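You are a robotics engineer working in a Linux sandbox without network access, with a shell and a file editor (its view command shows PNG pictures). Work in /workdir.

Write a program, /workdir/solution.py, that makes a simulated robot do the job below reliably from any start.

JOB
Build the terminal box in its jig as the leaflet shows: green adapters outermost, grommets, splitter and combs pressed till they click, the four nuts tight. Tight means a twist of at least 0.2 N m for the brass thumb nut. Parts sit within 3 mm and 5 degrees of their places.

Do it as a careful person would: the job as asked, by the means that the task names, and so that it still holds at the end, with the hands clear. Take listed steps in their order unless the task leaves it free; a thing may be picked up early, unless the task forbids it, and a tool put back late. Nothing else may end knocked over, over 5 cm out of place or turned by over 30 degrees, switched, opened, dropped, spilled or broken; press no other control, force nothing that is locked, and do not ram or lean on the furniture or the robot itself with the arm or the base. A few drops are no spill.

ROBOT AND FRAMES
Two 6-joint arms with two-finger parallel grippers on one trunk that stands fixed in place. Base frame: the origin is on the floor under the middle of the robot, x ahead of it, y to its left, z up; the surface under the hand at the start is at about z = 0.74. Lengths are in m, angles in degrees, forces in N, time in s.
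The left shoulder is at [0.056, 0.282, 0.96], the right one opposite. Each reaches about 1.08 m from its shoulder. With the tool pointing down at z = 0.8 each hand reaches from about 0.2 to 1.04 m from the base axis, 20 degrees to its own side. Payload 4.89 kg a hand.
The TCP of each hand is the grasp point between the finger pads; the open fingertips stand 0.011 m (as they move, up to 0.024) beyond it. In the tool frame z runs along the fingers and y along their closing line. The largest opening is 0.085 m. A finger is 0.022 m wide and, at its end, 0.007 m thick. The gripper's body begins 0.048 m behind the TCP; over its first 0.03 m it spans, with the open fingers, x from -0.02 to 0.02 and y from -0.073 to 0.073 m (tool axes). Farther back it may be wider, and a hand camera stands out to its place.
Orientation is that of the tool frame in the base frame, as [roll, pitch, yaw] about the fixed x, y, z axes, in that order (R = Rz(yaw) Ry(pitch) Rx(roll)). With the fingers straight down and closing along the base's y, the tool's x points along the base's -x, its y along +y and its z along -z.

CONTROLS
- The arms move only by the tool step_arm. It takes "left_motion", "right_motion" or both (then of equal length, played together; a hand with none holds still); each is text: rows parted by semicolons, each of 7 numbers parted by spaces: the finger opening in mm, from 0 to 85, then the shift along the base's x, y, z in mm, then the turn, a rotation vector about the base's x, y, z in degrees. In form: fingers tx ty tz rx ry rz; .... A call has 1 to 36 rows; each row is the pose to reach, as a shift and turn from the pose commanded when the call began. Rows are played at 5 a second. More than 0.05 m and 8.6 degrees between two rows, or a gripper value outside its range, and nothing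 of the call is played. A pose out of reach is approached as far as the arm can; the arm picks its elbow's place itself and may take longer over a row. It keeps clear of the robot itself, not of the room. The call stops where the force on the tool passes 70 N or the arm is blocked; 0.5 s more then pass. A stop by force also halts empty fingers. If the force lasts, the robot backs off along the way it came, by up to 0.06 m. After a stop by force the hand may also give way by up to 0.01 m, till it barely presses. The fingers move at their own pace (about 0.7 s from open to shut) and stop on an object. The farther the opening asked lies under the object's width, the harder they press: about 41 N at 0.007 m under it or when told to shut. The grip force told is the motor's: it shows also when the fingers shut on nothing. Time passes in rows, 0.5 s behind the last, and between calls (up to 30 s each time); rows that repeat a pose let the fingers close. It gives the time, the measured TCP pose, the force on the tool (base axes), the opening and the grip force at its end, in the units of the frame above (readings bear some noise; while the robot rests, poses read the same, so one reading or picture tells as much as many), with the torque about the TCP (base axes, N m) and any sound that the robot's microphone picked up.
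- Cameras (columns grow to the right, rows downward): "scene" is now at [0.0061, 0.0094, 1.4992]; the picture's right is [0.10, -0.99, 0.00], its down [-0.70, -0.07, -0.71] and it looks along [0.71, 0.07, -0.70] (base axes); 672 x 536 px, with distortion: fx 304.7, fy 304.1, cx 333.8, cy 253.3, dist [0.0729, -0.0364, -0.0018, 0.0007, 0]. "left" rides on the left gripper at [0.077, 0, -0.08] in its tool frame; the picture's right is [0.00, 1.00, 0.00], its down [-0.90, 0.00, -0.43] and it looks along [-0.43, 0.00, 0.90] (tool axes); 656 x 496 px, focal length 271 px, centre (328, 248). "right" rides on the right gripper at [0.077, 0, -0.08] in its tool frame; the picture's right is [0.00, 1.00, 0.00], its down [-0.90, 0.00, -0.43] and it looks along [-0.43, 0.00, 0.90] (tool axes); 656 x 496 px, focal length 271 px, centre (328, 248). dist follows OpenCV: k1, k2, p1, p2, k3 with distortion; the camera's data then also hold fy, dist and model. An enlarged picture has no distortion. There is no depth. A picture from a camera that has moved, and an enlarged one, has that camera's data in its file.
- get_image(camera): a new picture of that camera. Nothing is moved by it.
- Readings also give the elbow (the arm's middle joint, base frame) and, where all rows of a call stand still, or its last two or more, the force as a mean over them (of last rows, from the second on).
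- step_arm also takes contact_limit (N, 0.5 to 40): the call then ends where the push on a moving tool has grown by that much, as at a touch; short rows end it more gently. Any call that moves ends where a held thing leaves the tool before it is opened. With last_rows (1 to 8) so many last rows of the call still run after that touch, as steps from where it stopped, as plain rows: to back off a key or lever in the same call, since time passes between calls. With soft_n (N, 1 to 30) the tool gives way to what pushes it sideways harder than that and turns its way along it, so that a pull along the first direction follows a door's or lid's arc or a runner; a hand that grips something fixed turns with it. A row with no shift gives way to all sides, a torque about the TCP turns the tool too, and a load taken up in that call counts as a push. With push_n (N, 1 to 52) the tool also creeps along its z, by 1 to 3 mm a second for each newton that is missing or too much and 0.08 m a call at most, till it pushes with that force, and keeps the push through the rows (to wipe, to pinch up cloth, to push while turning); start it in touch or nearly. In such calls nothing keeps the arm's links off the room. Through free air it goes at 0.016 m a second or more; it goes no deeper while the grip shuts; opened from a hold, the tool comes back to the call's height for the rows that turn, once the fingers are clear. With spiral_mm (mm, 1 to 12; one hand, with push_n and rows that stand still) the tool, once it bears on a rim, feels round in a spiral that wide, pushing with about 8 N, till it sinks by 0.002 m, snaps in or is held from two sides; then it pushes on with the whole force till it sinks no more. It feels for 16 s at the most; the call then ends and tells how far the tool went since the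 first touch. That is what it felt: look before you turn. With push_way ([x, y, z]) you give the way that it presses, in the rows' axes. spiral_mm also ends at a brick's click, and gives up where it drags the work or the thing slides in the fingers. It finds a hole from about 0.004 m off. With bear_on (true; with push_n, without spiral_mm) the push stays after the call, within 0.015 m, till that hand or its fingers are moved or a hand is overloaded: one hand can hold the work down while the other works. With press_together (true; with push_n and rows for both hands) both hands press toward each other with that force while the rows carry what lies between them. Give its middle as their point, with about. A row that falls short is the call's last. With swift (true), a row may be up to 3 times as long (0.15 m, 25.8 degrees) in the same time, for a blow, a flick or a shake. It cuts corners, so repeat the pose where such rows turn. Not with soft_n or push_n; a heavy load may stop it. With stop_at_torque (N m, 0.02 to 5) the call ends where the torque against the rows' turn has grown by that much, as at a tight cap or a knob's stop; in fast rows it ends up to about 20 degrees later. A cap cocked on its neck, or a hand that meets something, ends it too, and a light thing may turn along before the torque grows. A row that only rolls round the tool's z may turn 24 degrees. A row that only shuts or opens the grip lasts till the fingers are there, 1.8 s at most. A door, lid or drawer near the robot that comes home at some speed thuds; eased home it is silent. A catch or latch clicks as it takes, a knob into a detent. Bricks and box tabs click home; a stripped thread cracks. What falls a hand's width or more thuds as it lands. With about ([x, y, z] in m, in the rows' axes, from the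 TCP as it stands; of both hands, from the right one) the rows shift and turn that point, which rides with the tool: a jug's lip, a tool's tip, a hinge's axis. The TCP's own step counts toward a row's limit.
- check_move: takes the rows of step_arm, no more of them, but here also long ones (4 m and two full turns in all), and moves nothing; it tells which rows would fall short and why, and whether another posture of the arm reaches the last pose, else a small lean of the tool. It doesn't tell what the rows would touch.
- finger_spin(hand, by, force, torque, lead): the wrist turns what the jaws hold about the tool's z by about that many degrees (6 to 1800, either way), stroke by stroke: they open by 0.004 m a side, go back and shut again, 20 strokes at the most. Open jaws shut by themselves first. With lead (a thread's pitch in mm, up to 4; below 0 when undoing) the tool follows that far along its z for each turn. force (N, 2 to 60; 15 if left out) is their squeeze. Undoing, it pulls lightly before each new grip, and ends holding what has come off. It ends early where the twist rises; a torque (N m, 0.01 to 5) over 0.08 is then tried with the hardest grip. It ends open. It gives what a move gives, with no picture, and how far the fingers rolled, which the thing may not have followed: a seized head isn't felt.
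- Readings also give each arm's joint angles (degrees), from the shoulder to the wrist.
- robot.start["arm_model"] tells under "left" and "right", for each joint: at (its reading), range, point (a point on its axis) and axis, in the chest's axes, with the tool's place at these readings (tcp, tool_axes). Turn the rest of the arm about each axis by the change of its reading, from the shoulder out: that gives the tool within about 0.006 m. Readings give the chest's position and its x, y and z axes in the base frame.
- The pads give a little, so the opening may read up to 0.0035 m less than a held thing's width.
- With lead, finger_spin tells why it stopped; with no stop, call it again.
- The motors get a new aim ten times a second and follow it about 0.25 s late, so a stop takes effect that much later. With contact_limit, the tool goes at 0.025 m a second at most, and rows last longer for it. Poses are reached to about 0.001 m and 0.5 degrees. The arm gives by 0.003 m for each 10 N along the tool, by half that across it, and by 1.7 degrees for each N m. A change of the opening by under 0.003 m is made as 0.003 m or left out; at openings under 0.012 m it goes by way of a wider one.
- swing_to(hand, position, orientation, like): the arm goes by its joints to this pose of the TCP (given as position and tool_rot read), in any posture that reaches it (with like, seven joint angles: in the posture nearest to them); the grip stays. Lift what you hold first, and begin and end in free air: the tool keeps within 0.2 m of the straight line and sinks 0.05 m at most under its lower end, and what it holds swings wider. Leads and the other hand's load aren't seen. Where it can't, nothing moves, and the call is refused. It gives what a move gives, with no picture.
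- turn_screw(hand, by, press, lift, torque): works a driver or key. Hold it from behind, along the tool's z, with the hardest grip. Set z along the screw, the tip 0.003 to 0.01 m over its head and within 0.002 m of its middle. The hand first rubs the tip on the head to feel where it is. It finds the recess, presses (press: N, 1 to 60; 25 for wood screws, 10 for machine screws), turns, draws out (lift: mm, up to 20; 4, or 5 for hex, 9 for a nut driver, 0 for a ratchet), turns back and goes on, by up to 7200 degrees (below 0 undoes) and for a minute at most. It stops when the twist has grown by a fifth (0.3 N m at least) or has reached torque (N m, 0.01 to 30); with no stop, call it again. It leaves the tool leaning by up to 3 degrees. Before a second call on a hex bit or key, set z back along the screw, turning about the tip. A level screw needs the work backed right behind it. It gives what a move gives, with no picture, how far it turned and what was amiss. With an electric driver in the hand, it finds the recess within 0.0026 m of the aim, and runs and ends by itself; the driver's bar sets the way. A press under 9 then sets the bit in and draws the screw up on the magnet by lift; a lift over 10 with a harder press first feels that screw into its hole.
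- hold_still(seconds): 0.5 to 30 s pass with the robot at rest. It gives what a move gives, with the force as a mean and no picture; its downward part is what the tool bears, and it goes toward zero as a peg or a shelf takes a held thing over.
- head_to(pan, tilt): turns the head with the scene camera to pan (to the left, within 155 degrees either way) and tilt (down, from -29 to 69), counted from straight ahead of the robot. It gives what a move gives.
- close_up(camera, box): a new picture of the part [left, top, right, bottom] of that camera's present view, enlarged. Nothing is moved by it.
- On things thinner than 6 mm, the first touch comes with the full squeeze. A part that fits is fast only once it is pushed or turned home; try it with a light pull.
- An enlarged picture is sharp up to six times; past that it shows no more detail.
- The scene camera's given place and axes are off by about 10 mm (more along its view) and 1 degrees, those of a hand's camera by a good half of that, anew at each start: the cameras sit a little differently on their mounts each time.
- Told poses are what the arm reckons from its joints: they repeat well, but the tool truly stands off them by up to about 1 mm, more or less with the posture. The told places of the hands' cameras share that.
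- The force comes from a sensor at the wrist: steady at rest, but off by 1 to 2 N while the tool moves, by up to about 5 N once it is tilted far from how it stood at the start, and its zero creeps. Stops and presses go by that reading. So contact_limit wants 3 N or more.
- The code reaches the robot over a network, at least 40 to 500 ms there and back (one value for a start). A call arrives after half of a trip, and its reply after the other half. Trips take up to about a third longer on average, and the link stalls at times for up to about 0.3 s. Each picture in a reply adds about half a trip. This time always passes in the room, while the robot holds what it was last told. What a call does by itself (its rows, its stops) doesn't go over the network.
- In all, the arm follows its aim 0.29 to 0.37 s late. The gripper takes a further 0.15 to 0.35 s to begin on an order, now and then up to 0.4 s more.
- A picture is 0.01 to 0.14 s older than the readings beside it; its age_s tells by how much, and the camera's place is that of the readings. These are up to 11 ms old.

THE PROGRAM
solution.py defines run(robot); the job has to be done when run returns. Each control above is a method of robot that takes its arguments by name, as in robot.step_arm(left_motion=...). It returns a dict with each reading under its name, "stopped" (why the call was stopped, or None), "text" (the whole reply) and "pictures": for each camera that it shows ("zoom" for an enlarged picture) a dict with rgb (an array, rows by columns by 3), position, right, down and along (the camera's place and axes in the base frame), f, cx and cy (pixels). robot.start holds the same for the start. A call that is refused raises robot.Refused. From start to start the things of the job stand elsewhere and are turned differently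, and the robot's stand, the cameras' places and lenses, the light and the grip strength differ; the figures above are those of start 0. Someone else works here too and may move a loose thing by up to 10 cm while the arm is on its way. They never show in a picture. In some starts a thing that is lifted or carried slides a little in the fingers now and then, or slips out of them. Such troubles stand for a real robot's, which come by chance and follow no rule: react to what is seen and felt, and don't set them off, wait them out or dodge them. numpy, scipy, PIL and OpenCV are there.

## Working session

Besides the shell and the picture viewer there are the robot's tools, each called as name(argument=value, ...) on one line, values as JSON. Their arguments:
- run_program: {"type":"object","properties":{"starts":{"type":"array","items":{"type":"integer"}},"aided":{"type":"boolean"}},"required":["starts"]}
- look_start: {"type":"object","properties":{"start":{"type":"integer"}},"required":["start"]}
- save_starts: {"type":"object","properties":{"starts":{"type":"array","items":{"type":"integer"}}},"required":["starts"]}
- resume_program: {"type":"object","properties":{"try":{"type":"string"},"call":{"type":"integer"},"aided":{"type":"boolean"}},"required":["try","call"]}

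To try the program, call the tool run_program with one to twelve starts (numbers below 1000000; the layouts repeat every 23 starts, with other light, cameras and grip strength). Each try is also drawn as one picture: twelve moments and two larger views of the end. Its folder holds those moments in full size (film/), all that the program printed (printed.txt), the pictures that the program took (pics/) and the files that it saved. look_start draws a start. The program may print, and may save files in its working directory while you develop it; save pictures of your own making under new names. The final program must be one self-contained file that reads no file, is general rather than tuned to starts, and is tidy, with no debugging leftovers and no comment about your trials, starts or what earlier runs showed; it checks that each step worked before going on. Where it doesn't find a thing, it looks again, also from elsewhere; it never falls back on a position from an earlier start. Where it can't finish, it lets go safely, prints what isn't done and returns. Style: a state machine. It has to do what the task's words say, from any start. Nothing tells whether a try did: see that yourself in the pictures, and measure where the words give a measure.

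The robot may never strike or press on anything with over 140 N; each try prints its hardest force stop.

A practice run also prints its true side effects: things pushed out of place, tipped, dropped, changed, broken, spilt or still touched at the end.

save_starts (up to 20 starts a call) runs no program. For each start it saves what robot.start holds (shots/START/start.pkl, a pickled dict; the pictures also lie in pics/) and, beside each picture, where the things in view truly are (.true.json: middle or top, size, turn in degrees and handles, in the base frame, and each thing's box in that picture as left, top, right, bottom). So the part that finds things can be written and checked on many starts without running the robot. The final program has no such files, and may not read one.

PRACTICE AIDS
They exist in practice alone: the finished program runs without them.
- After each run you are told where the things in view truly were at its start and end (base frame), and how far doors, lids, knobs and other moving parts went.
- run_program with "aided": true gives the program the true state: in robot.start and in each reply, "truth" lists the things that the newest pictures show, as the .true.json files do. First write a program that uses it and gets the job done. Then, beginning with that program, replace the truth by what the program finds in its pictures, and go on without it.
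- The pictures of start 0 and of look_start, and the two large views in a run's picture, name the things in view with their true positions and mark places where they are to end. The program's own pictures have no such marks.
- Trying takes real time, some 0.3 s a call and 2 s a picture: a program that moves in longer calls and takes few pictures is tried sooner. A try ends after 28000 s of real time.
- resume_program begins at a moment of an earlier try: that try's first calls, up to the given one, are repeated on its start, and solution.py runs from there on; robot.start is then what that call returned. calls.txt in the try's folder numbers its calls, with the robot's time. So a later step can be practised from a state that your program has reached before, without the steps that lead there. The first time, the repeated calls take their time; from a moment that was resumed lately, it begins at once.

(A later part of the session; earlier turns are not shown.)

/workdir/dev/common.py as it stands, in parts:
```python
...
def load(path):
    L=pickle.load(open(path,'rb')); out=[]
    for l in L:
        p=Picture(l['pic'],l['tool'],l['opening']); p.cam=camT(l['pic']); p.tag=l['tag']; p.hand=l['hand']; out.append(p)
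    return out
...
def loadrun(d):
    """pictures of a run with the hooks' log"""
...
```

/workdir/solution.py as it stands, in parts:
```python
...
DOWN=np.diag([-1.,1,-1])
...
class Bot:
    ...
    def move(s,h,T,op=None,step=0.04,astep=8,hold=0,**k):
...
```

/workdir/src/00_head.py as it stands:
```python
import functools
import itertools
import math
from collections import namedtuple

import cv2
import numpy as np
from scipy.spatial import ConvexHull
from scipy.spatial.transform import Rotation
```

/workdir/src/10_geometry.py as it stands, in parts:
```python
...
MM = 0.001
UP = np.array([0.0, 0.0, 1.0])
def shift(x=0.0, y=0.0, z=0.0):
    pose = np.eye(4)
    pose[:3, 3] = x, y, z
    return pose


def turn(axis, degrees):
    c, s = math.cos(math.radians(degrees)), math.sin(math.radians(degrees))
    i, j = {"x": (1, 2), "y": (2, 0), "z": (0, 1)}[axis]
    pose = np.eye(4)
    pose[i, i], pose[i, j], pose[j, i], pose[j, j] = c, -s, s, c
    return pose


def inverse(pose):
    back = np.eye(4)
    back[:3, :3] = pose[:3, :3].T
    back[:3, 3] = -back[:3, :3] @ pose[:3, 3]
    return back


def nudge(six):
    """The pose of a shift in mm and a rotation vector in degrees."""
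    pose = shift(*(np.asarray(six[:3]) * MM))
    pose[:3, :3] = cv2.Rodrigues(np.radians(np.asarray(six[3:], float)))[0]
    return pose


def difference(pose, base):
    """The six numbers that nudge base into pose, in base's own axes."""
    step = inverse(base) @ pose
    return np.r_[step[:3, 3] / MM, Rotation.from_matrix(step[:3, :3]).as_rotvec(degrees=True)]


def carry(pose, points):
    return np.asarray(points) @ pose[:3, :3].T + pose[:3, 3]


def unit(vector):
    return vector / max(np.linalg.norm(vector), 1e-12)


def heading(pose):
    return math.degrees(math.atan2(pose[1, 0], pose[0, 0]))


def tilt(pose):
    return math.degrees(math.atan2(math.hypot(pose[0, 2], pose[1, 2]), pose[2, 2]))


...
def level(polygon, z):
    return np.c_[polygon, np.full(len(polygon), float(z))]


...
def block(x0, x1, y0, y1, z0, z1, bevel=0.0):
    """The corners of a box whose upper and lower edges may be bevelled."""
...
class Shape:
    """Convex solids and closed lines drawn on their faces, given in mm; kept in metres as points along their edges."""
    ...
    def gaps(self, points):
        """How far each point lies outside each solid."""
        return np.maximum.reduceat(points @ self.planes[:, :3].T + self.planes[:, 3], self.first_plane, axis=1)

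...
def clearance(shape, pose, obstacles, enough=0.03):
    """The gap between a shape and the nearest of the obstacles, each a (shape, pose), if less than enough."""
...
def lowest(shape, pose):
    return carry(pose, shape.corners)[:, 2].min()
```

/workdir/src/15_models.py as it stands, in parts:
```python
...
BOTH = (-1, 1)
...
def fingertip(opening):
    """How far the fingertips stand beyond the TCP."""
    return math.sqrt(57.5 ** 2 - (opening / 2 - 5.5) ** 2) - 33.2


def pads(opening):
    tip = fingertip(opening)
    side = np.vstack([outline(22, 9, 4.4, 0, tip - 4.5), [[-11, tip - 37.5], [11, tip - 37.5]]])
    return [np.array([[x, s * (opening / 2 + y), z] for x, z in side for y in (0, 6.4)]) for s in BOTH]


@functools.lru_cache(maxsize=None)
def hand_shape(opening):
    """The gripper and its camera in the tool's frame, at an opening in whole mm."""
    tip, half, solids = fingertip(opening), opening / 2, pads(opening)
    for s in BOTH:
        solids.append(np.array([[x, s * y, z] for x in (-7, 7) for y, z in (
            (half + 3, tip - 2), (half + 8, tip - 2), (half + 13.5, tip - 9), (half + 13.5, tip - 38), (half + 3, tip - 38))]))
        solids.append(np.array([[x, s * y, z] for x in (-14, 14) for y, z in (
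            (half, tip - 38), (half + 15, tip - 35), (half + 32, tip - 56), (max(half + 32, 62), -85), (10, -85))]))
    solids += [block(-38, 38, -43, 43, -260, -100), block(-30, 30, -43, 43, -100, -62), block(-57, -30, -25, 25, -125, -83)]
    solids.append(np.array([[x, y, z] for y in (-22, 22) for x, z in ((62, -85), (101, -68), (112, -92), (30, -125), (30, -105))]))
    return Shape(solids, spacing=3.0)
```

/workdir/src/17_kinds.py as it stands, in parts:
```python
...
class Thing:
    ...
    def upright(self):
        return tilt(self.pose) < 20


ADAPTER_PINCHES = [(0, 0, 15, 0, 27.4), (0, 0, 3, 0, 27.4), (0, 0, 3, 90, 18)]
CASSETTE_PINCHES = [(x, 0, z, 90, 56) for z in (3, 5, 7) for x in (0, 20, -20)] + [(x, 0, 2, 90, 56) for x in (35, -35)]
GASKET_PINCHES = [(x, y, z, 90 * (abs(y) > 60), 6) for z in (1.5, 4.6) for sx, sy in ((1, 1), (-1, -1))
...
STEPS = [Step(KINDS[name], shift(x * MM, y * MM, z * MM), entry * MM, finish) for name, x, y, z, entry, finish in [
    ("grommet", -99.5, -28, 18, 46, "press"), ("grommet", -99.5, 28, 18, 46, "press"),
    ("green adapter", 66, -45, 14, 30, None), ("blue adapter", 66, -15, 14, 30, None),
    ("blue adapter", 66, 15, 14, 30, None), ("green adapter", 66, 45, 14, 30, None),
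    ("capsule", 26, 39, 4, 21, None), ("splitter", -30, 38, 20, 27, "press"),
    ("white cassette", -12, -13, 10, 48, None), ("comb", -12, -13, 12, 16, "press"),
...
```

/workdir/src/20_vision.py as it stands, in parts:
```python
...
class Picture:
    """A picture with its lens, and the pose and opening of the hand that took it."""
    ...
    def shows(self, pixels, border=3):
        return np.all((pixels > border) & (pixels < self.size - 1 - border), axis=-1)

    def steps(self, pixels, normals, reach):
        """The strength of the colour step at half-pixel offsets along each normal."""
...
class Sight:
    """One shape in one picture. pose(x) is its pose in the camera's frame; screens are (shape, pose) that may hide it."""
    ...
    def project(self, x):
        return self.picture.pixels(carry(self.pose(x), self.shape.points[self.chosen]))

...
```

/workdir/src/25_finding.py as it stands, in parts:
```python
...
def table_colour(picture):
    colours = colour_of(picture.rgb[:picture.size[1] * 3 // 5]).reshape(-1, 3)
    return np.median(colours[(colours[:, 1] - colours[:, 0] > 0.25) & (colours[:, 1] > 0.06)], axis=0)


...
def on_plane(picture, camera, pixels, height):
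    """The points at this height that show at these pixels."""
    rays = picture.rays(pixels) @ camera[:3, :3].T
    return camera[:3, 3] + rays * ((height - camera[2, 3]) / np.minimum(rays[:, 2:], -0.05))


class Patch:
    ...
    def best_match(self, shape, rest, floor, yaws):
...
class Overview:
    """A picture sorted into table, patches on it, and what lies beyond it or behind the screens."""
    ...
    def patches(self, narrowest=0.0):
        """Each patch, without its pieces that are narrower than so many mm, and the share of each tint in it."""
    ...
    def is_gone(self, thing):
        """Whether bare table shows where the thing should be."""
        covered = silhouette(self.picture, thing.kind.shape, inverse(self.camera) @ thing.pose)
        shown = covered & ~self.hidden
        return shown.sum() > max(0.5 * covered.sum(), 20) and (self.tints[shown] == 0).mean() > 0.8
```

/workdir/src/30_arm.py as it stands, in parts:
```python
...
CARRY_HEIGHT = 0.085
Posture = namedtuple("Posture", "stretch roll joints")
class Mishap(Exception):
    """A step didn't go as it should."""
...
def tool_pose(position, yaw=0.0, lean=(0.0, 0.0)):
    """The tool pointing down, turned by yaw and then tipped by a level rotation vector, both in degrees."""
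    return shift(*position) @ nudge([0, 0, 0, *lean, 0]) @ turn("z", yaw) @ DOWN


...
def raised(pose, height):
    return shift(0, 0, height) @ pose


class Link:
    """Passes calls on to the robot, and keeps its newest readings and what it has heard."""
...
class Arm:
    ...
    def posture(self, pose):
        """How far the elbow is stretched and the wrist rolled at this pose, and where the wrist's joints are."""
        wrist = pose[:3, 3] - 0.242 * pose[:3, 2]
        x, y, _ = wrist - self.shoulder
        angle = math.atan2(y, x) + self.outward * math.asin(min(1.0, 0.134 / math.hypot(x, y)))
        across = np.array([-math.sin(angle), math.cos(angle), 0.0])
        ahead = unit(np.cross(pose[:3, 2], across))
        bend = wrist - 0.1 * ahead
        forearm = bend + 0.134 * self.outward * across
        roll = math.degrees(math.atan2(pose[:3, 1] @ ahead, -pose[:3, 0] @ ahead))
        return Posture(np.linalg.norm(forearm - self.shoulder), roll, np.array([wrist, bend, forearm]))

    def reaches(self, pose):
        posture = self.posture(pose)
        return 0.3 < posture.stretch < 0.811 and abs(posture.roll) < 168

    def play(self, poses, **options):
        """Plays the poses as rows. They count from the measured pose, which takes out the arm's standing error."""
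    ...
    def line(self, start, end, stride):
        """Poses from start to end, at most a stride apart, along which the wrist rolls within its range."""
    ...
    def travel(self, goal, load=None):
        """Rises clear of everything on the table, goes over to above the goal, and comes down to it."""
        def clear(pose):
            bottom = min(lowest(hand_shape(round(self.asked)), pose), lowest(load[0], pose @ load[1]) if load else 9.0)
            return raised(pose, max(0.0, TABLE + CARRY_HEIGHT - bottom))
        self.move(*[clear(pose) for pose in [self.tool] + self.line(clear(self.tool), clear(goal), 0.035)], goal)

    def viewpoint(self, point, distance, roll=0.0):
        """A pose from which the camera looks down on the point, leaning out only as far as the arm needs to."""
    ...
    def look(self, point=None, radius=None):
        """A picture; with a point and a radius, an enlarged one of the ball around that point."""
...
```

```bash
cd /workdir && python3 - <<'E'
s=open('src/17_kinds.py').read()
s=s.replace("ADAPTER_PINCHES = [(0, 0, 15, 0, 27.4), (0, 0, 3, 0, 27.4), (0, 0, 3, 90, 18)]","ADAPTER_PINCHES = [(0, 0, 8, 0, 27.4), (0, 0, 3, 90, 18)]")
s=s.replace("[(x, 0, z, 90, 56) for z in (3, 5, 7) for x in (0, 20, -20)] + [(x, 0, 2, 90, 56) for x in (35, -35)]","[(0, 0, 3, 90, 56)] + [(x, 0, 4.5, 90, 56) for x in (23, -23)] + [(x, 0, 2, 90, 56) for x in (38, -38)]")
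open('src/17_kinds.py','w').write(s)
E
cat > src/40_bench.py <<'E'


# ---------------------------------------------------------------------------------------------------------------------
# What is known of the table, and the choice of grips and places
# ---------------------------------------------------------------------------------------------------------------------

# An arm takes a thing with the tool at grip, in the thing's frame, and brings it to goal: its seat, if final.
Plan = namedtuple("Plan", "arm thing grip width opening goal final")
LEAFLET = Shape([block(-600, 600, 245, 300, 0, 400)], spacing=200)
RELEASE = 3.5


def gripping(tip, angle, lean, width):
    """The tool's pose with its fingertips at tip, closing along the heading angle and leaning about that line."""
    return shift(*tip) @ turn("z", angle - 90) @ turn("y", lean) @ DOWN @ shift(0, 0, -fingertip(width) * MM)


def corner_drop(lean):
    """How far the corner of a leaning pad hangs under the middle of its tip."""
    return (6.5 * math.sin(math.radians(abs(lean))) + 4.5 * (1 - math.cos(math.radians(lean)))) * MM


def level_axes(thing):
    """The thing's level axes, each with its heading and the thing's size along it in mm."""
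    size = (thing.kind.shape.high - thing.kind.shape.low) / MM
    return [(axis, math.degrees(math.atan2(axis[1], axis[0])), width)
            for axis, width in zip(thing.pose[:3, :3].T, size) if abs(axis[2]) < 0.5 and width < 70]


class Bench:
    def __init__(self):
        self.housing, self.top, self.loose, self.built = None, np.zeros((0, 2)), [], []

    def fixtures(self):
        if self.housing is None:
            return []
        return [(HOUSING, self.housing), (JIG, self.housing)] + [(shape, self.housing @ seat) for shape, seat in self.built]

    def obstacles(self, but=None):
        loose = [(thing.kind.shape, thing.pose) for thing in self.loose if thing is not but]
        return self.fixtures() + loose + [(LEAFLET, self.housing)]

    def screens(self, arm, picture, others=()):
        """What may hide things in a picture, as shapes with their poses in the camera's frame."""
        back = inverse(picture.tool @ arm.mount)
        hand = (hand_shape(round(picture.opening)), inverse(arm.mount))
        return [hand] + [(shape, back @ pose) for shape, pose in [*self.fixtures(), *others]]

    def notice(self, arm, picture, kinds, any_rest=False):
        """Brings the list of loose things up to date with a picture."""
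        overview = Overview(picture, picture.tool @ arm.mount, arm.table_colour, self.screens(arm, picture))
        rim = on_plane(picture, overview.camera, overview.rim, TABLE)[:, :2]
        self.top = cv2.convexHull(np.vstack([self.top, rim]).astype(np.float32))[:, 0]
        self.loose = [thing for thing in self.loose if not overview.is_gone(thing)]
        for thing, whole in overview.things(kinds, any_rest):
            x, y, _ = carry(inverse(self.housing), thing.middle)
            known = [other for other in self.loose if np.linalg.norm(other.middle - thing.middle) < 0.015
                     or clearance(thing.kind.shape, thing.pose, [(other.kind.shape, other.pose)]) < 0]
            if thing.score > 0.5 and abs(x) < 0.7 and y < 0.25 and (whole or not known):
                thing.score *= 1.0 if whole else 0.7
                same = [other for other in known if other.kind is thing.kind and tilt(inverse(other.pose) @ thing.pose) < 135]
                if same and thing.kind.labelled and difference(thing.pose, same[0].pose)[3:] @ difference(thing.pose, same[0].pose)[3:] > 90 ** 2:
                    thing.pose = about(thing.middle, turn("z", 180)) @ thing.pose
                self.loose = [other for other in self.loose if other not in known] + [thing]

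    def room(self, arm, tool, opening, obstacles):
        """The free gap round the hand at this pose, in mm; negative where the arm can't be there."""
        if not arm.reaches(tool):
            return -1.0
        hand = hand_shape(round(opening))
        wrist = arm.posture(tool).joints
        if lowest(hand, tool) < TABLE + 0.001 or wrist[:, 2].min() < TABLE + 0.11:
            return -1.0
        if tilt(tool @ DOWN) > 20 and any(other.gaps(carry(inverse(pose), wrist)).min() < 0.075 for other, pose in obstacles):
            return -1.0
        return clearance(hand, tool, obstacles, 0.008) / MM

    def approach(self, arm, thing, tool, width, spare=0.0):
        """The opening with which the hand can come down round the thing, or None, and the gap that is left then."""
        if not arm.reaches(raised(tool, CARRY_HEIGHT)):
            return None, 0.0
        for margin, least in ((12, 3.0), (7, 1.2)):
            opening = min(width + spare + margin, 85)
            room = self.room(arm, tool, opening, self.obstacles(thing))
            if room > least:
                return opening, room - 12 + margin
        return None, 0.0

    def seating(self, arms, thing, step):
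        """The best plan that takes the thing straight to its seat, or None."""
        kind, best = thing.kind, (-math.inf, None)
        if not thing.upright:
            return None
        for arm, (rank, pinch), yaw in itertools.product(arms, enumerate(kind.pinches), kind.yaws if kind.round else (0, 180)):
            grip = gripping(np.array(pinch[:3]) * MM, pinch.heading + yaw, 0, pinch.width)
            opening, room = self.approach(arm, thing, thing.pose @ grip, pinch.width)
            for goal in [self.housing @ step.seat @ turn("z", angle) for angle in kind.yaws] if opening else []:
                rolls = [abs(arm.posture(pose @ grip).roll) for pose in (thing.pose, goal)]
                merit = min(room, 6) - sum(rolls) / 100 - rank - 3 * (arm is not arms[0])
                if merit + 3 > best[0] and arm.reaches(raised(goal @ grip, CARRY_HEIGHT - step.seat[2, 3])):
                    seat_room = self.room(arm, goal @ grip, pinch.width + RELEASE, self.fixtures())
                    if seat_room > 0 and merit + min(seat_room, 3) > best[0]:
                        best = (merit + min(seat_room, 3), Plan(arm, thing, grip, pinch.width, opening, goal, True))
        return best[1]

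    def shifting_grips(self, thing):
        """Grips that move the thing as it lies, the plainest first: the tool, the width, and the opening to spare."""
        if thing.upright:
            pinches = [(carry(thing.pose, np.array(pinch[:3]) * MM), heading(thing.pose) + pinch.heading, pinch.width)
                       for pinch in sorted(thing.kind.pinches, key=lambda pinch: pinch.z)]
        else:
            pinches = [(np.r_[thing.middle[:2], TABLE + 0.002], angle, width) for _, angle, width in level_axes(thing)]
        for skew, lean in itertools.product((0, 10, 20), (0, 10, 20, 30, 40, 50)):
            turns = range(0, 360, 30) if thing.kind.round and thing.upright else (0, 180)
            for (tip, angle, width), yaw, a, b in itertools.product(pinches, turns, {skew, -skew}, {lean, -lean}):
                spare = width * (1 / math.cos(math.radians(a)) - 1) + 22 * math.tan(math.radians(skew))
                tool = gripping(tip + UP * corner_drop(b), angle + yaw + a, b, width)
                yield tool, width, spare, about(tip, turn("z", a)) @ thing.pose, np.eye(4)

    def tipping_grips(self, thing):
        """Grips that lean by half a right angle, so that the thing can be set down a quarter turn nearer to upright."""
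        for (axis, angle, width), sign, yaw in itertools.product(level_axes(thing), BOTH, (0, 180)):
            quarter = nudge([0, 0, 0, *(90 * sign * unit(axis * [1, 1, 0]))])
            after = (quarter @ thing.pose)[2, 2]
            if (abs(after) if thing.kind.reversible else after) > thing.pose[2, 2] + 0.5:
                falling = quarter[:3, :3].T @ -UP
                edge = (carry(thing.pose, thing.kind.shape.corners) - thing.middle) @ falling
                inset = corner_drop(45) + 0.0015
                tip = np.r_[thing.middle[:2], TABLE + inset] + falling * (edge.max() - inset)
                tools = [gripping(tip, angle + yaw, lean, width) for lean in (45, -45)]
                yield max(tools, key=lambda tool: tool[:3, 2] @ falling), width, 0.0, thing.pose, quarter

    def spots(self, near):
        """Places on the table, from the nearest to the farthest."""
        grid = near[:2] + np.array(list(itertools.product(np.arange(-0.48, 0.49, 0.02), repeat=2)))
        grid = [spot for spot in grid if cv2.pointPolygonTest(self.top, tuple(map(float, spot)), True) > 0.04]
        return sorted(grid, key=lambda spot: np.linalg.norm(spot - near[:2]))

    def staging(self, arms, thing, grips, is_better):
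        """A plan that sets the thing down, with one of these grips, where it is better placed, or None."""
        kind, others, picks = thing.kind, self.obstacles(thing), []
        for (tool, width, spare, held, quarter), arm in itertools.product(grips, arms):
            opening = self.approach(arm, thing, tool, width, spare)[0] if len(picks) < 8 else None
            if opening:
                lying = quarter @ held
                lying = shift(*-carry(lying, kind.shape.middle)[:2], TABLE - lowest(kind.shape, lying)) @ lying
                picks.append((arm, inverse(held) @ tool, width, opening, held, lying))
        for spot in self.spots(thing.middle) if picks else []:
            if not any(arm.reaches(raised(tool_pose([*spot, TABLE]), -0.0)) or kind.shape.radius > 0.1 for arm in arms):
                continue
            for yaw, (arm, grip, width, opening, held, lying) in itertools.product((0, 30, -30, 60, -60, 90, -90, 180), picks):
                goal = shift(*spot) @ turn("z", yaw) @ lying
                if not (arm.reaches(goal @ grip) and arm.reaches(raised(goal @ grip, CARRY_HEIGHT))):
                    continue
                corners = carry(goal, kind.shape.corners[::4])[:, :2]
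                if clearance(kind.shape, goal, others) < 0.02 or min(cv2.pointPolygonTest(self.top, tuple(c), True) for c in corners) < 0.03:
                    break
                if self.room(arm, goal @ grip, opening, others) > 4 and is_better(self.standing(kind, goal)):
                    return Plan(arm, Thing(kind, held), grip, width, opening, goal, False)
        return None

    @staticmethod
    def standing(kind, pose):
        """A thing at this pose; one that is the same either way up is taken to be the right way up."""
        flipped = kind.reversible and pose[2, 2] < -0.5
        return Thing(kind, pose @ about(kind.shape.middle, turn("x", 180)) if flipped else pose)

    def plan(self, arms, thing, step):
        """The next move with this thing: to its seat, else tipped upright, else to a better place."""
        everything = self.loose
        self.loose = [other for other in everything if other is not thing]

        def seatable(placed):
            return self.seating(arms, placed, step) is not None

        def tippable(placed):
            return any(self.approach(arm, placed, tool, width)[1] > 5 for tool, width, *_ in self.tipping_grips(placed) for arm in arms[:1])

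        try:
            if thing.upright:
                return self.seating(arms, thing, step) or self.staging(arms, thing, self.shifting_grips(thing), seatable)
            return (self.staging(arms, thing, self.tipping_grips(thing), lambda placed: not placed.upright or seatable(placed))
                    or self.staging(arms, thing, self.shifting_grips(thing), tippable))
        finally:
            self.loose = everything
E
python3 - <<'E'
g=open('/workdir/src/10_geometry.py').read()
g=g.replace('def difference(','''def about(point, pose):
    """The same turn and shift, made about a point."""
    return shift(*point) @ pose @ shift(*-np.asarray(point))


def difference(''')
open('/workdir/src/10_geometry.py','w').write(g)
E
cat > src/45_measuring.py <<'E'


# ---------------------------------------------------------------------------------------------------------------------
# Measuring the housing, the cameras and the parts
# ---------------------------------------------------------------------------------------------------------------------

HOUSING_OUTLINE = Shape([solid / MM for solid in HOUSING.solids[:8] + HOUSING.solids[-4:] + JIG.solids], spacing=50)


def world_sight(arm, picture, shape, pose, screens):
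    """A sight of a shape that the six numbers shift along the base's axes and turn about its own middle."""
    back, middle = inverse(picture.tool @ arm.mount), carry(pose, shape.middle)
    return Sight(picture, shape, lambda x: back @ about(middle, nudge(x)) @ pose, screens)


def moved(shape, pose, x):
    return about(carry(pose, shape.middle), nudge(x)) @ pose


def spot_housing(arm, picture):
    """The likeliest pose of the housing in a picture of the whole table, with the share of its edges that were found."""
    hand = [(hand_shape(round(picture.opening)), inverse(arm.mount))]
    overview, best = Overview(picture, picture.tool @ arm.mount, arm.table_colour, hand), (0.0, None)
    for patch, shares in overview.patches(narrowest=80):
        overlap, pose = patch.best_match(HOUSING_OUTLINE, np.eye(4), TABLE, range(0, 180, 10))
        for yaw in (0, 180) if overlap > 0.55 and shares["pale"] > 0.4 else ():
            guess = pose @ turn("z", yaw)
            found = fit([world_sight(arm, picture, HOUSING, guess, hand)], [10, 10, 6, 1, 1, 4], (12, 6, 3, 1.5))
            if found.support * overlap > best[0] and found.seen > 1000:
                pose_found = moved(HOUSING, guess, found.x)
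                best = (found.support * overlap, shift(*pose_found[:2, 3], TABLE) @ turn("z", heading(pose_found)))
    return best


def fit_mount(arm, pictures, housing):
    """The camera's place on the hand and the housing's pose, from pictures of the housing that also show the fingers."""
    def housing_at(x):
        return housing @ nudge([*x[6:9], 0, 0, x[9]])

    hand = [(hand_shape(round(pictures[0].opening)), inverse(MOUNT))]
    fingers = Shape(pads(pictures[0].opening), spacing=1.0)
    finger_sights = [Sight(picture, fingers, lambda x: inverse(MOUNT @ nudge(x[:6]))) for picture in pictures]
    sights = [Sight(picture, HOUSING, lambda x, picture=picture: inverse(picture.tool @ MOUNT @ nudge(x[:6])) @ housing_at(x), hand)
              for picture in pictures]
    spread = [4, 4, 6, 0.7, 0.7, 0.7, 10, 10, 0.7, 3]
    rough = [fit(sights, spread, (8, 4, 2), np.r_[0, 0, along, 0, 0, 0, 0, 0, 0, 0]) for along in (-6, 0, 6)]
    found = fit(sights + finger_sights, spread, (2, 1, 0.5, 0.5), max(rough, key=lambda one: one.support).x)
    return MOUNT @ nudge(found.x[:6]), housing_at(found.x), found.support


def fit_loose(bench, arm, thing, pictures, widely):
    """The pose of a thing that lies on the table, and the share of its edges that were found."""
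    kind = thing.kind
    others = [(other.kind.shape, other.pose) for other in bench.loose
              if other is not thing and np.linalg.norm(other.middle - thing.middle) < other.kind.shape.radius + 0.1]
    screens = [bench.screens(arm, picture, others) for picture in pictures]
    spread = [4, 4, 0.6, 0, 0, 0 if kind.round and thing.upright else 6]
    guesses = [thing.pose]
    if widely and kind.labelled:
        guesses.append(about(thing.middle, turn("z", 180)) @ thing.pose)
    if widely and kind.shape is GROMMET:
        guesses.append(about(thing.middle, turn("z", 90)) @ thing.pose)
    best = (-1.0, None)
    for guess in guesses:
        sights = [world_sight(arm, picture, kind.shape, guess, hiding) for picture, hiding in zip(pictures, screens)]
        found = fit(sights, spread, (3, 2, 1, 0.5) if widely else (1.5, 1, 0.5))
        if found.support > best[0] + 0.02:
            best = (found.support, moved(kind.shape, guess, found.x))
    return best


def fit_held(arm, picture, shape, held):
    """The pose of a held part in the tool's frame, and the share of its edges that were found."""
    screens = [(hand_shape(round(picture.opening)), inverse(arm.mount))]
    sight = Sight(picture, shape, lambda x: inverse(arm.mount) @ nudge(x) @ held, screens)
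    found = fit([sight], [2, 0.5, 2, 1, 3, 1], (2, 1, 0.5))
    return nudge(found.x) @ held, found.support


def fit_housing(bench, arm, picture, load):
    """The housing's pose as this arm sees it from here, and the share of its edges that were found."""
    screens = bench.screens(arm, picture, load)
    sight = world_sight(arm, picture, HOUSING, bench.housing, [screen for screen in screens if screen[0] is not HOUSING])
    found = fit([sight], [0.7, 0.7, 0.5, 0, 0, 0.1], (1.5, 1, 0.5))
    return moved(HOUSING, bench.housing, found.x), found.support
E
cat > src/50_job.py <<'E'


# ---------------------------------------------------------------------------------------------------------------------
# The job, as a state machine
# ---------------------------------------------------------------------------------------------------------------------

State = enum.Enum("State", "SURVEY CALIBRATE NEXT SEARCH AIM PICK STAGE INSERT PRESS TIGHTEN CHECK RECOVER LEAVE END")
SURVEY_VIEWS = [("left", 0.79, 0.45), ("right", 0.79, -0.1), ("left", 0.79, 0.15), ("right", 0.75, -0.3), ("left", 0.72, 0.65)]


class Job:
    def __init__(self, robot):
        self.link, self.bench = Link(robot), Bench()
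        self.left, self.right = self.arms = [Arm(self.link, side) for side in ("left", "right")]
        self.arm, self.steps, self.surveyed = self.left, list(STEPS), []
        self.plan = self.held = None
        self.tries = 0

    @property
    def step(self):
        return self.steps[0]

    @property
    def kinds(self):
        return list(dict.fromkeys(step.kind for step in self.steps))

    def run(self):
        state = State.SURVEY
        while state is not State.END:
            try:
                state = getattr(self, state.name.lower())()
            except Mishap as mishap:
                print(f"{state.name}: {mishap}")
                state = State.END if state is State.LEAVE else State.RECOVER

    def use(self, arm):
        """Sends the other arm out of the way."""
        if arm is not self.arm:
            self.arm.travel(self.arm.home)
        self.arm = arm
        return arm

    def survey(self):
        best = (0.0, None)
        for number, (side, x, y) in enumerate(SURVEY_VIEWS):
            arm = self.use(getattr(self, side))
            arm.travel(tool_pose([x, y, 1.16]))
            picture = arm.look()
            arm.table_colour = table_colour(picture)
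            self.surveyed.append((arm, picture))
            best = max(best, spot_housing(arm, picture), key=lambda one: one[0])
            if number and best[0] > 0.3:
                self.bench.housing = best[1]
                return State.CALIBRATE
        print("The housing wasn't found.")
        return State.LEAVE

    def calibrate(self):
        for arm in (self.right, self.left):
            self.use(arm)
            pictures = []
            for roll in (0, 95, -95):
                arm.travel(arm.viewpoint(self.bench.housing[:3, 3], 0.25, roll))
                pictures.append(arm.look())
            arm.mount, self.bench.housing, support = fit_mount(arm, pictures, self.bench.housing)
            self.surveyed += [(arm, picture) for picture in pictures]
        for arm, picture in self.surveyed:
            self.bench.notice(arm, picture, self.kinds)
        return State.NEXT

    def next(self):
        if not self.steps:
            return State.LEAVE
        self.tries += 1
        if self.tries > 8:
            return State.LEAVE
        things = [thing for thing in self.bench.loose if thing.kind is self.step.kind]
        for thing in sorted(things, key=lambda one: (not one.upright, one.score < 0.6, np.linalg.norm(one.middle - self.arm.tool[:3, 3]))):
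            self.plan = self.bench.plan(self.arms, thing, self.step)
            if self.plan:
                return State.AIM
        return State.SEARCH

    def search(self):
        for side, x, y in SURVEY_VIEWS:
            arm = self.use(getattr(self, side))
            arm.fingers(85)
            arm.travel(tool_pose([x, y, 1.1]))
            self.bench.notice(arm, arm.look(), self.kinds, any_rest=True)
            if any(thing.kind is self.step.kind for thing in self.bench.loose):
                break
        return State.NEXT

    def aim(self):
        """Looks at the thing from above, measures it, and plans again from what that shows."""
        arm, kind, expected = self.use(self.plan.arm), self.step.kind, self.plan.thing.middle
        arm.asked = 85
        arm.travel(arm.viewpoint(expected, 0.17 + 0.6 * kind.shape.radius, arm.posture(self.plan.thing.pose @ self.plan.grip).roll))
        self.bench.notice(arm, arm.look(), self.kinds, any_rest=True)
        things = [thing for thing in self.bench.loose if thing.kind is kind and np.linalg.norm(thing.middle - expected) < 0.03]
        if not things:
            return State.NEXT
        self.thing = things[0]
        self.overhead = arm.look(self.thing.middle, kind.shape.radius + 0.008)
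        support, self.thing.pose = fit_loose(self.bench, arm, self.thing, [self.overhead], widely=True)
        self.plan = self.bench.plan([arm] + [other for other in self.arms if other is not arm], self.thing, self.step)
        return State.PICK if self.plan and self.plan.arm is arm else State.NEXT

    def pick(self):
        plan, arm, thing, shape = self.plan, self.arm, self.thing, self.step.kind.shape
        grasp = plan.thing.pose @ plan.grip
        above = max(0.012, carry(thing.pose, shape.corners)[:, 2].max() + 0.006 - lowest(hand_shape(round(plan.opening)), grasp))
        arm.asked = plan.opening
        arm.travel(raised(grasp, above))
        near = arm.look(thing.middle, shape.radius + 0.008)
        support, pose = fit_loose(self.bench, arm, thing, [self.overhead, near], widely=False)
        grasp = pose @ inverse(thing.pose) @ grasp
        thing.pose = pose
        arm.move(raised(grasp, above), grasp, stride=0.01)
        arm.fingers(plan.width - 8)
        if not plan.width - 4 < arm.opening < plan.width + 2:
            raise Mishap(f"the {thing.kind.name} isn't between the fingers")
        self.held = plan.grip
        self.held = inverse(plan.grip)
        self.bench.loose.remove(thing)
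        arm.move(raised(grasp, 0.015), stride=0.008)
        return State.INSERT if plan.final else State.STAGE

    def stage(self):
        plan, arm, kind = self.plan, self.arm, self.step.kind
        down = plan.goal @ inverse(self.held)
        arm.travel(raised(down, 0.008), (kind.shape, self.held))
        fit_held(arm, arm.look(carry(arm.tool @ self.held, kind.shape.middle), kind.shape.radius + 0.005), kind.shape, self.held)
        arm.play(arm.line(arm.tool, raised(down, -0.0003), 0.002), contact_limit=5)
        arm.fingers(plan.opening)
        self.held = None
        self.bench.loose.append(self.bench.standing(kind, plan.goal))
        arm.move(raised(arm.tool, 0.04), stride=0.015)
        return State.NEXT

    def insert(self):
        plan, arm, step, shape = self.plan, self.arm, self.step, self.step.kind.shape
        depth = step.entry - step.seat[2, 3]
        arm.travel(raised(plan.goal, depth + 0.005) @ inverse(self.held), (shape, self.held))
        self.held, support = fit_held(arm, arm.look(carry(arm.tool @ self.held, shape.middle), shape.radius + 0.005), shape, self.held)
        housing, support = fit_housing(self.bench, arm, arm.look(), [(shape, arm.tool @ self.held)])
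        seated = housing @ inverse(self.bench.housing) @ plan.goal @ inverse(self.held)
        arm.move(raised(seated, depth + 0.003))
        self.link.heard = ""
        arm.play(arm.line(arm.tool, raised(seated, -0.0005), 0.002), contact_limit=8)
        self.short = arm.tool[2, 3] - seated[2, 3]
        self.seat = housing @ step.seat
        if step.finish == "tighten":
            return State.TIGHTEN
        arm.fingers(plan.width + RELEASE)
        self.held = None
        arm.move(raised(arm.tool, shape.high[2] + 0.005), stride=0.01)
        return State.PRESS if step.finish == "press" else State.CHECK

    def press(self):
        arm, shape = self.arm, self.step.kind.shape
        top = gripping(carry(self.seat, [0, 0, shape.high[2]]), heading(arm.tool @ DOWN) + 90, 0, 0)
        arm.fingers(0)
        arm.move(raised(top, self.short + 0.003))
        arm.play([arm.tool] * 15, push_n=50)
        arm.move(raised(top, 0.03), stride=0.015)
        return State.CHECK

    def tighten(self):
        arm = self.arm
        for _ in range(3):
            self.link.call("finger_spin", hand=arm.side, by=1800, force=20, torque=0.3, lead=1)
        arm.asked = arm.opening
        self.held = None
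        arm.move(raised(arm.tool, 0.03), stride=0.015)
        return State.CHECK

    def check(self):
        self.bench.built.append((self.step.kind.shape, inverse(self.bench.housing) @ self.plan.goal))
        self.steps.pop(0)
        self.tries = 0
        return State.NEXT

    def recover(self):
        return State.LEAVE

    def leave(self):
        self.arm.fingers(min(85, self.arm.opening + 8))
        self.arm.travel(self.arm.home)
        for step in self.steps:
            print(f"Not done: {step.kind.name}")
        return State.END


def run(robot):
    Job(robot).run()
E
sed -i 's/^import functools$/import enum\nimport functools/' src/00_head.py
cat > dev/hooks.py <<'E'


# ---- development hooks (not part of the final program) ----
import pickle as _pickle
import time as _time
import traceback as _tb


class _Spy:
    def __init__(self, robot):
        self._r, self.start, self.Refused, self.log, self.n = robot, robot.start, robot.Refused, [], 0
        self.last = robot.start

    def __getattr__(self, name):
        def call(**k):
            r = getattr(self._r, name)(**k)
            self.n += 1
            if "left_position" in r:
                self.last = r
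            e = dict(n=self.n, call=name, args=k, reply={a: b for a, b in r.items() if a != "pictures"},
                     where=[f.name for f in _tb.extract_stack()[:-1]][-6:],
                     state={a: b for a, b in self.last.items() if a.startswith(("left_", "right_"))})
            for c, p in (r.get("pictures") or {}).items():
                e["pic"] = {a: b for a, b in p.items() if a != "rgb"}
            self.log.append(e)
            if "left_position" in r and (r.get("stopped") or name == "finger_spin" or "push_n" in k or "contact_limit" in k or "sound" in r["text"] or "heard" in r["text"]):
                h = k.get("hand") or ("left" if "left_motion" in k else "right")
                extra = [l for l in r["text"].split("\n") if not l.startswith(("left_", "right_", "chest", "head", "clock"))]
                note("   ", name, [a for a in k if "motion" not in a], "z %.1f" % (r[h + "_position"][2] * 1000 - 740), "F", r[h + "_force"], "op %.1f" % (r[h + "_opening"] * 1000), " ".join(extra)[:300])
            return r
        return call


_run = run
_spy = None
_notes = []
_trace = open("trace.txt", "w")


def note(*a):
    print("[%d]" % (_spy.n if _spy else 0), *[np.round(v, 2) if isinstance(v, (float, np.ndarray)) else v for v in a], file=_trace, flush=True)


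_fit = fit


def fit(sights, spread, reaches=(4, 2, 1, 0.5), start=None):
    r = _fit(sights, spread, reaches, start)
    who = _tb.extract_stack()[-2].name
    note("    fit", who, r.x, "sup %.2f seen %d" % (r.support, r.seen))
    _notes.append(dict(n=_spy.n, who=who, x=r.x, support=r.support, pts=[(s.picture.n, s.project(r.x).astype(np.float32)) for s in sights]))
    return r


_init = Picture.__init__


def _pinit(self, *a):
    _init(self, *a)
    self.n = _spy.n


Picture.__init__ = _pinit


def _wrap(name):
    f = getattr(Job, name)

    def g(self):
        t = _time.process_time()
        if name not in ("next",):
            note(name.upper(), self.step.kind.name if self.steps else "", self.arm.side, "t=%.0f" % _spy.last.get("clock", 0))
        try:
            _notes.append(dict(n=_spy.n, who="state", name=name, housing=self.bench.housing, mounts=[a.mount for a in self.arms], colours=[a.table_colour for a in self.arms], top=self.bench.top,
                               loose=[(t.kind.name, t.pose, t.score) for t in self.bench.loose], left=len(self.steps), held=self.held))
            return f(self)
        except Mishap as m:
            note("MISHAP", m)
            raise
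        finally:
            p = self.plan
            if name in ("next", "aim") and p:
                T = p.thing.pose @ p.grip
                note("    plan", p.arm.side, "final" if p.final else "stage", p.thing.middle[:2] * 1000, "->", p.goal[:2, 3] * 1000, "tilt %d roll %d->%d w %.1f op %.1f" % (tilt(T @ DOWN), p.arm.posture(T).roll, p.arm.posture(p.goal @ p.grip).roll, p.width, p.opening), "cpu %.1f" % (_time.process_time() - t))
            if name == "calibrate":
                note("    things", " ".join("%s%d" % (t.kind.name[:3], t.score * 100) for t in self.bench.loose), self.bench.housing[:3, 3] * 1000, heading(self.bench.housing))
            if name == "insert":
                note("    short %.2f" % (getattr(self, "short", 0) * 1000))
    setattr(Job, name, g)


for _s in State:
    if hasattr(Job, _s.name.lower()):
        _wrap(_s.name.lower())


def run(robot):
    global _spy
    np.set_printoptions(suppress=True, linewidth=200, precision=2)
    _spy = _Spy(robot)
    try:
        _run(_spy)
    finally:
        _pickle.dump(dict(log=_spy.log, notes=_notes, truth=robot.start.get("truth")), open("log.pkl", "wb"))
E
cat > build.sh <<'E'
#!/bin/bash
# ./build.sh [dev [extra python]]
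cd /workdir; cat src/*.py > solution.py
if [ "$1" = dev ]; then cat dev/hooks.py >> solution.py; echo "$2" >> solution.py; fi
python3 -m py_compile solution.py
E
chmod +x build.sh; ./build.sh dev "STEPS[:]=STEPS[2:4]"
```

```text
(no output)
```

run_program(starts=[0])

```text
start 0: the program ran to its end; ended at 46 s after 16 calls; force stops 0; side effects: none; picture: runs/007_start0/film.png
truly, at the start (base frame, m): green duplex adapter middle [0.622, -0.053, 0.753], turned -102.0 degrees; blue duplex adapter middle [0.741, -0.071, 0.753], turned -1.0 degrees; blue duplex adapter middle [0.634, 0.019, 0.753], turned 71.0 degrees; green duplex adapter middle [0.766, -0.193, 0.753], turned 116.0 degrees; drying capsule middle [0.72, -0.117, 0.759], turned 113.0 degrees; white splice cassette middle [0.696, 0.504, 0.746], turned -89.0 degrees; yellow splice cassette middle [0.758, 0.355, 0.746], turned -88.0 degrees; cassette lid middle [0.958, 0.044, 0.744], turned -56.0 degrees; rim gasket middle [0.967, -0.24, 0.744], turned -130.0 degrees; housing cover middle [0.91, 0.355, 0.753], turned -93.0 degrees; cable grommet middle [0.959, 0.19, 0.749], turned -77.0 degrees; cable grommet middle [0.865, 0.552, 0.749], turned -167.0 degrees; mini splitter middle [0.631, 0.101, 0.746], turned -160.0 degrees; splice comb middle [0.792, 0.58, 0.744], turned 161.0 degrees; splice comb middle [0.721, 0.603, 0.744], turned -157.0 degrees; brass thumb nut middle [0.666, 0.167, 0.747], turned -22.0 degrees
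truly, at the end (base frame, m): green duplex adapter middle [0.622, -0.053, 0.753], turned -102.0 degrees; blue duplex adapter middle [0.741, -0.071, 0.753], turned -1.0 degrees; blue duplex adapter middle [0.634, 0.019, 0.753], turned 71.0 degrees; green duplex adapter middle [0.766, -0.193, 0.753], turned 116.0 degrees; drying capsule middle [0.72, -0.117, 0.759], turned 113.0 degrees; white splice cassette middle [0.696, 0.504, 0.746], turned -89.0 degrees; yellow splice cassette middle [0.758, 0.355, 0.746], turned -88.0 degrees; cassette lid middle [0.958, 0.044, 0.744], turned -56.0 degrees; rim gasket middle [0.967, -0.24, 0.744], turned -130.0 degrees; housing cover middle [0.91, 0.355, 0.753], turned -93.0 degrees; cable grommet middle [0.959, 0.19, 0.749], turned -77.0 degrees; cable grommet middle [0.865, 0.552, 0.749], turned -167.0 degrees; mini splitter middle [0.631, 0.101, 0.746], turned -160.0 degrees; splice comb middle [0.792, 0.58, 0.744], turned 161.0 degrees; splice comb middle [0.721, 0.603, 0.744], turned -157.0 degrees; brass thumb nut middle [0.666, 0.167, 0.747], turned -22.0 degrees
The housing wasn't found.
Not done: green adapter
Not done: blue adapter
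```

```bash
cd /workdir && cat runs/007_start0/trace.txt; python3 -c "
import pickle
D=pickle.load(open('runs/007_start0/log.pkl','rb')); print(D['log'][0]['reply']['text'])"
```

```text
[0] SURVEY green adapter left t=0
[2]     fit spot_housing [0. 0. 0. 0. 0. 0.] sup 0.00 seen 0
[2]     fit spot_housing [0. 0. 0. 0. 0. 0.] sup 0.00 seen 0
[2]     fit spot_housing [0. 0. 0. 0. 0. 0.] sup 0.00 seen 0
[2]     fit spot_housing [0. 0. 0. 0. 0. 0.] sup 0.00 seen 0
[2]     fit spot_housing [0. 0. 0. 0. 0. 0.] sup 0.00 seen 0
[2]     fit spot_housing [0. 0. 0. 0. 0. 0.] sup 0.00 seen 0
[2]     fit spot_housing [0. 0. 0. 0. 0. 0.] sup 0.00 seen 0
[2]     fit spot_housing [0. 0. 0. 0. 0. 0.] sup 0.00 seen 0
[5]     fit spot_housing [0. 0. 0. 0. 0. 0.] sup 0.00 seen 0
[5]     fit spot_housing [0. 0. 0. 0. 0. 0.] sup 0.00 seen 0
[5]     fit spot_housing [0. 0. 0. 0. 0. 0.] sup 0.00 seen 0
[5]     fit spot_housing [0. 0. 0. 0. 0. 0.] sup 0.00 seen 0
[5]     fit spot_housing [0. 0. 0. 0. 0. 0.] sup 0.00 seen 0
[5]     fit spot_housing [0. 0. 0. 0. 0. 0.] sup 0.00 seen 0
[5]     fit spot_housing [0. 0. 0. 0. 0. 0.] sup 0.00 seen 0
[5]     fit spot_housing [0. 0. 0. 0. 0. 0.] sup 0.00 seen 0
[8]     fit spot_housing [0. 0. 0. 0. 0. 0.] sup 0.00 seen 0
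[8]     fit spot_housing [0. 0. 0. 0. 0. 0.] sup 0.00 seen 0
[8]     fit spot_housing [0. 0. 0. 0. 0. 0.] sup 0.00 seen 0
[8]     fit spot_housing [0. 0. 0. 0. 0. 0.] sup 0.00 seen 0
[11]     fit spot_housing [0. 0. 0. 0. 0. 0.] sup 0.00 seen 0
[11]     fit spot_housing [0. 0. 0. 0. 0. 0.] sup 0.00 seen 0
[11]     fit spot_housing [0. 0. 0. 0. 0. 0.] sup 0.00 seen 0
[11]     fit spot_housing [0. 0. 0. 0. 0. 0.] sup 0.00 seen 0
[14]     fit spot_housing [0. 0. 0. 0. 0. 0.] sup 0.00 seen 0
[14]     fit spot_housing [0. 0. 0. 0. 0. 0.] sup 0.00 seen 0
[14]     fit spot_housing [0. 0. 0. 0. 0. 0.] sup 0.00 seen 0
[14]     fit spot_housing [0. 0. 0. 0. 0. 0.] sup 0.00 seen 0
[14]     fit spot_housing [0. 0. 0. 0. 0. 0.] sup 0.00 seen 0
[14]     fit spot_housing [0. 0. 0. 0. 0. 0.] sup 0.00 seen 0
[14] LEAVE green adapter left t=40
clock: 3.1
left_position: [0.7898, 0.4502, 1.1598]
left_tool_rot: [179.9, 0.1, 179.9]
left_force: [-0.1, 0.3, 0.5]
left_mean force: [-0.48, 0.14, 0.3]
left_torque: [-0.01, 0.0, 0.0]
left_opening: 0.0851
left_grasp_force: 0.0
left_joint angles: [-12.9, 33.7, 0.0, 43.3, 77.1, 90.1, -13.0]
left_elbow: [0.291, 0.466, 1.314]
right_position: [0.6305, -0.3245, 1.0799]
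right_tool_rot: [-180.0, 0.0, 180.0]
right_force: [0.4, 0.2, -0.1]
right_mean force: [0.23, 0.06, 0.02]
right_torque: [-0.02, 0.05, -0.01]
right_opening: 0.0851
right_grasp_force: 0.2
right_joint angles: [-3.9, 10.1, 0.0, 88.2, 98.3, 90.0, -3.9]
right_elbow: [0.135, -0.4181, 1.3779]
left joints allow a turn about the tool's z of: [160.0, -180.0]
chest position: [-0.0, -0.0, 0.96]
chest axes: [[1.0, 0.0, 0.0], [0.0, 1.0, 0.0], [0.0, 0.0, 1.0]]
head pan, tilt: [5.9, 44.4]
```

```bash
cd /workdir && python3 - <<'E'
s=open('src/15_models.py').read()
a=s.index("@functools.lru_cache")
s=s[:a]+'''@functools.lru_cache(maxsize=None)
def finger_shape(opening):
    """The fingers in the tool's frame, at an opening in whole mm."""
    tip, half, solids = fingertip(opening), opening / 2, pads(opening)
    for s in BOTH:
        solids.append(np.array([[x, s * y, z] for x in (-7, 7) for y, z in (
            (half + 3, tip - 2), (half + 8, tip - 2), (half + 13.5, tip - 9), (half + 13.5, tip - 38), (half + 3, tip - 38))]))
        solids.append(np.array([[x, s * y, z] for x in (-14, 14) for y, z in (
            (half, tip - 38), (half + 15, tip - 35), (half + 32, tip - 56), (max(half + 32, 62), -85), (10, -85))]))
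    return Shape(solids, spacing=10)


@functools.lru_cache(maxsize=None)
def hand_shape(opening):
    """The fingers with the gripper's body and its camera."""
    body = [block(-38, 38, -43, 43, -260, -100), block(-30, 30, -43, 43, -100, -62), block(-57, -30, -25, 25, -125, -83)]
    camera = np.array([[x, y, z] for y in (-22, 22) for x, z in ((62, -85), (101, -68), (112, -92), (30, -125), (30, -105))])
    return Shape([solid / MM for solid in finger_shape(opening).solids] + body + [camera], spacing=3.0)
'''
open('src/15_models.py','w').write(s)
for f in('40_bench','45_measuring'):
    s=open(f'src/{f}.py').read()
    s=s.replace("hand_shape(round(picture.opening))","finger_shape(round(picture.opening))").replace("hand_shape(round(pictures[0].opening))","finger_shape(round(pictures[0].opening))")
    open(f'src/{f}.py','w').write(s)
E
cat > dev/t_plan.py <<'E'
exec(open('/workdir/dev/common.py').read())
import time,io,contextlib
rng=range(12) if len(sys.argv)<2 else [int(a) for a in sys.argv[1:]]
for s in rng:
    try: B,housing,top=pickle.load(open(f'dev/bench{s}.pkl','rb'))
    except FileNotFoundError:
        P=loadrun(f'runs/006_start{s}')[:2]; arms={h:Arm(None,h) for h in('left','right')}
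        R=[]
        for p in P: arms[p.hand].table_colour=table_colour(p); R.append(spot_housing(arms[p.hand],p))
        print(s,[(round(r[0],2),(r[1][:2,3]*1000).round(),round(heading(r[1]),1)) for r in R if r[1] is not None])
        b=Bench(); b.housing=max(R,key=lambda r:r[0])[1]
        for p in P: b.notice(arms[p.hand],p,list(KINDS.values()))
        B,housing,top=[(t.kind.name,t.pose,t.score) for t in b.loose],b.housing,b.top
        pickle.dump((B,housing,top),open(f'dev/bench{s}.pkl','wb'))
    b=Bench(); b.housing=housing; b.top=top; b.loose=[Thing(KINDS[n],p,sc) for n,p,sc in B]; arms=[Arm(None,h) for h in('left','right')]
    o=[]; worst=0
    for st in STEPS:
        w=st.kind.name[:3]+':'
        for k in range(4):
            th=[t for t in b.loose if t.kind is st.kind]; pl=None; t0=time.process_time()
            for t in sorted(th,key=lambda t:(not t.upright,t.score<0.6)):
                pl=b.plan(arms,t,st)
                if pl: break
            worst=max(worst,time.process_time()-t0)
            if not pl: w+='NONE%d'%len(th); break
            b.loose.remove(t)
            w+=pl.arm.side[0].upper() if pl.final else pl.arm.side[0]+'%d/%d,'%(tilt(pl.thing.pose@pl.grip@DOWN),np.linalg.norm(carry(pl.goal,st.kind.shape.middle)-t.middle)*100)
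            if pl.final: break
            b.loose.append(b.standing(st.kind,pl.goal))
        b.built.append((st.kind.shape,st.seat))
        if not w.endswith(':L'): o.append(w)
    print(s,len(B),'%.1fs'%worst,' '.join(o),[t.kind.name for t in b.loose])
E
timeout 550 python3 dev/t_plan.py
```

```text
(no output)
```

```bash
cd /workdir && ls dev/bench*; nproc; python3 -c "
import numpy as np; np.show_config()" | grep -i -A2 '"blas"' | head; timeout 100 python3 -u -m cProfile -s tottime dev/t_plan.py 0 | head -22
```

```text
dev/bench0.pkl
2
    "blas": {
      "name": "scipy-openblas",
      "found": true,
numpy/__config__.py:155: UserWarning: Install `pyyaml` for better output
  warnings.warn("Install `pyyaml` for better output", stacklevel=1)
```

```bash
cd /workdir && python3 - <<'E'
s=open('src/30_arm.py').read()
a=s.index("        wrist = pose[:3, 3] - 0.242"); b=s.index("    def reaches")
s=s[:a]+'''        (xx, yx, zx, px), (xy, yy, zy, py), (xz, yz, zz, pz) = pose[:3].tolist()
        wrist = np.array([px - 0.242 * zx, py - 0.242 * zy, pz - 0.242 * zz])
        x, y = wrist[0] - self.shoulder[0], wrist[1] - self.shoulder[1]
        angle = math.atan2(y, x) + self.outward * math.asin(min(1.0, 0.134 / math.hypot(x, y)))
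        c, s = math.cos(angle), math.sin(angle)
        ahead = np.array([-zz * c, -zz * s, zx * c + zy * s]) / math.hypot(zz, zx * c + zy * s)
        bend = wrist - 0.1 * ahead
        forearm = bend + 0.134 * self.outward * np.array([-s, c, 0.0])
        roll = math.degrees(math.atan2(ahead @ (yx, yy, yz), -ahead @ (xx, xy, xz)))
        return Posture(math.dist(forearm, self.shoulder), roll, (wrist, bend, forearm))

'''+s[b:]
open('src/30_arm.py','w').write(s)
s=open('src/40_bench.py').read()
s=s.replace("wrist = arm.posture(tool).joints","wrist = np.array(arm.posture(tool).joints)")
a=s.index("    def spots("); b=s.index("    @staticmethod")
s=s[:a]+'''    def inside(self, points):
        """How far each point lies from the table's edge."""
        return np.array([cv2.pointPolygonTest(self.top, (float(x), float(y)), True) for x, y, *_ in points])

    def spots(self, arm, thing):
        """Free places on the table within the arm's easy reach, from the nearest to the farthest."""
        steps = np.arange(-0.5, 0.51, 0.025)
        grid = level(thing.middle[:2] + np.array(list(itertools.product(steps, steps))), TABLE + 0.003)
        girth = np.sort(thing.kind.shape.high - thing.kind.shape.low)[1] / 2
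        grid = grid[np.linalg.norm((grid - arm.shoulder)[:, :2], axis=1) < 0.86 + min(girth, 0.04)]
        grid = grid[self.inside(grid) > girth + 0.03]
        for shape, pose in self.obstacles(thing):
            grid = grid[shape.gaps(carry(inverse(pose), grid)).min(1) > girth + 0.02]
        return grid[np.argsort(np.linalg.norm(grid - thing.middle, axis=1))][:120, :2]

    def staging(self, arms, thing, grips, is_better):
        """A plan that sets the thing down, with one of these grips, where it is better placed, or None."""
        kind, others, picks = thing.kind, self.obstacles(thing), []
        for (tool, width, spare, held, quarter), arm in itertools.product(grips, arms):
            opening = self.approach(arm, thing, tool, width, spare)[0] if len(picks) < 8 else None
            if opening:
                lying = quarter @ held
                lying = shift(*-carry(lying, kind.shape.middle)[:2], TABLE - lowest(kind.shape, lying)) @ lying
                picks.append((arm, inverse(held) @ tool, width, opening, held, lying))
        for spot in self.spots(arms[0], thing) if picks else []:
            for yaw, (arm, grip, width, opening, held, lying) in itertools.product((0, 30, -30, 60, -60, 90, -90, 180), picks):
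                goal = shift(*spot) @ turn("z", yaw) @ lying
                if (arm.reaches(goal @ grip) and arm.reaches(raised(goal @ grip, CARRY_HEIGHT))
                        and clearance(kind.shape, goal, others) > 0.02 and self.inside(carry(goal, kind.shape.corners[::4])).min() > 0.025
                        and self.room(arm, goal @ grip, opening, others) > 4 and is_better(self.standing(kind, goal))):
                    return Plan(arm, Thing(kind, held), grip, width, opening, goal, False)
        return None

'''+s[b:]
open('src/40_bench.py','w').write(s)
E
sed -i 's/^    o=\[\]; worst=0/    o=[]; worst=0; V=len(rng)==1/; s/^        b.built.append((st.kind.shape,st.seat))/        b.built.append((st.kind.shape,st.seat))\n        if V: print(w,"%.1f"%(time.process_time()-t0))/' dev/t_plan.py
OMP_NUM_THREADS=1 timeout 60 python3 -u dev/t_plan.py 0
```

```text
gro:l0/0,l10/15,l0/0,l0/0, 0.2
gro:l0/0,l0/0,l0/0,l0/0, 0.3
```

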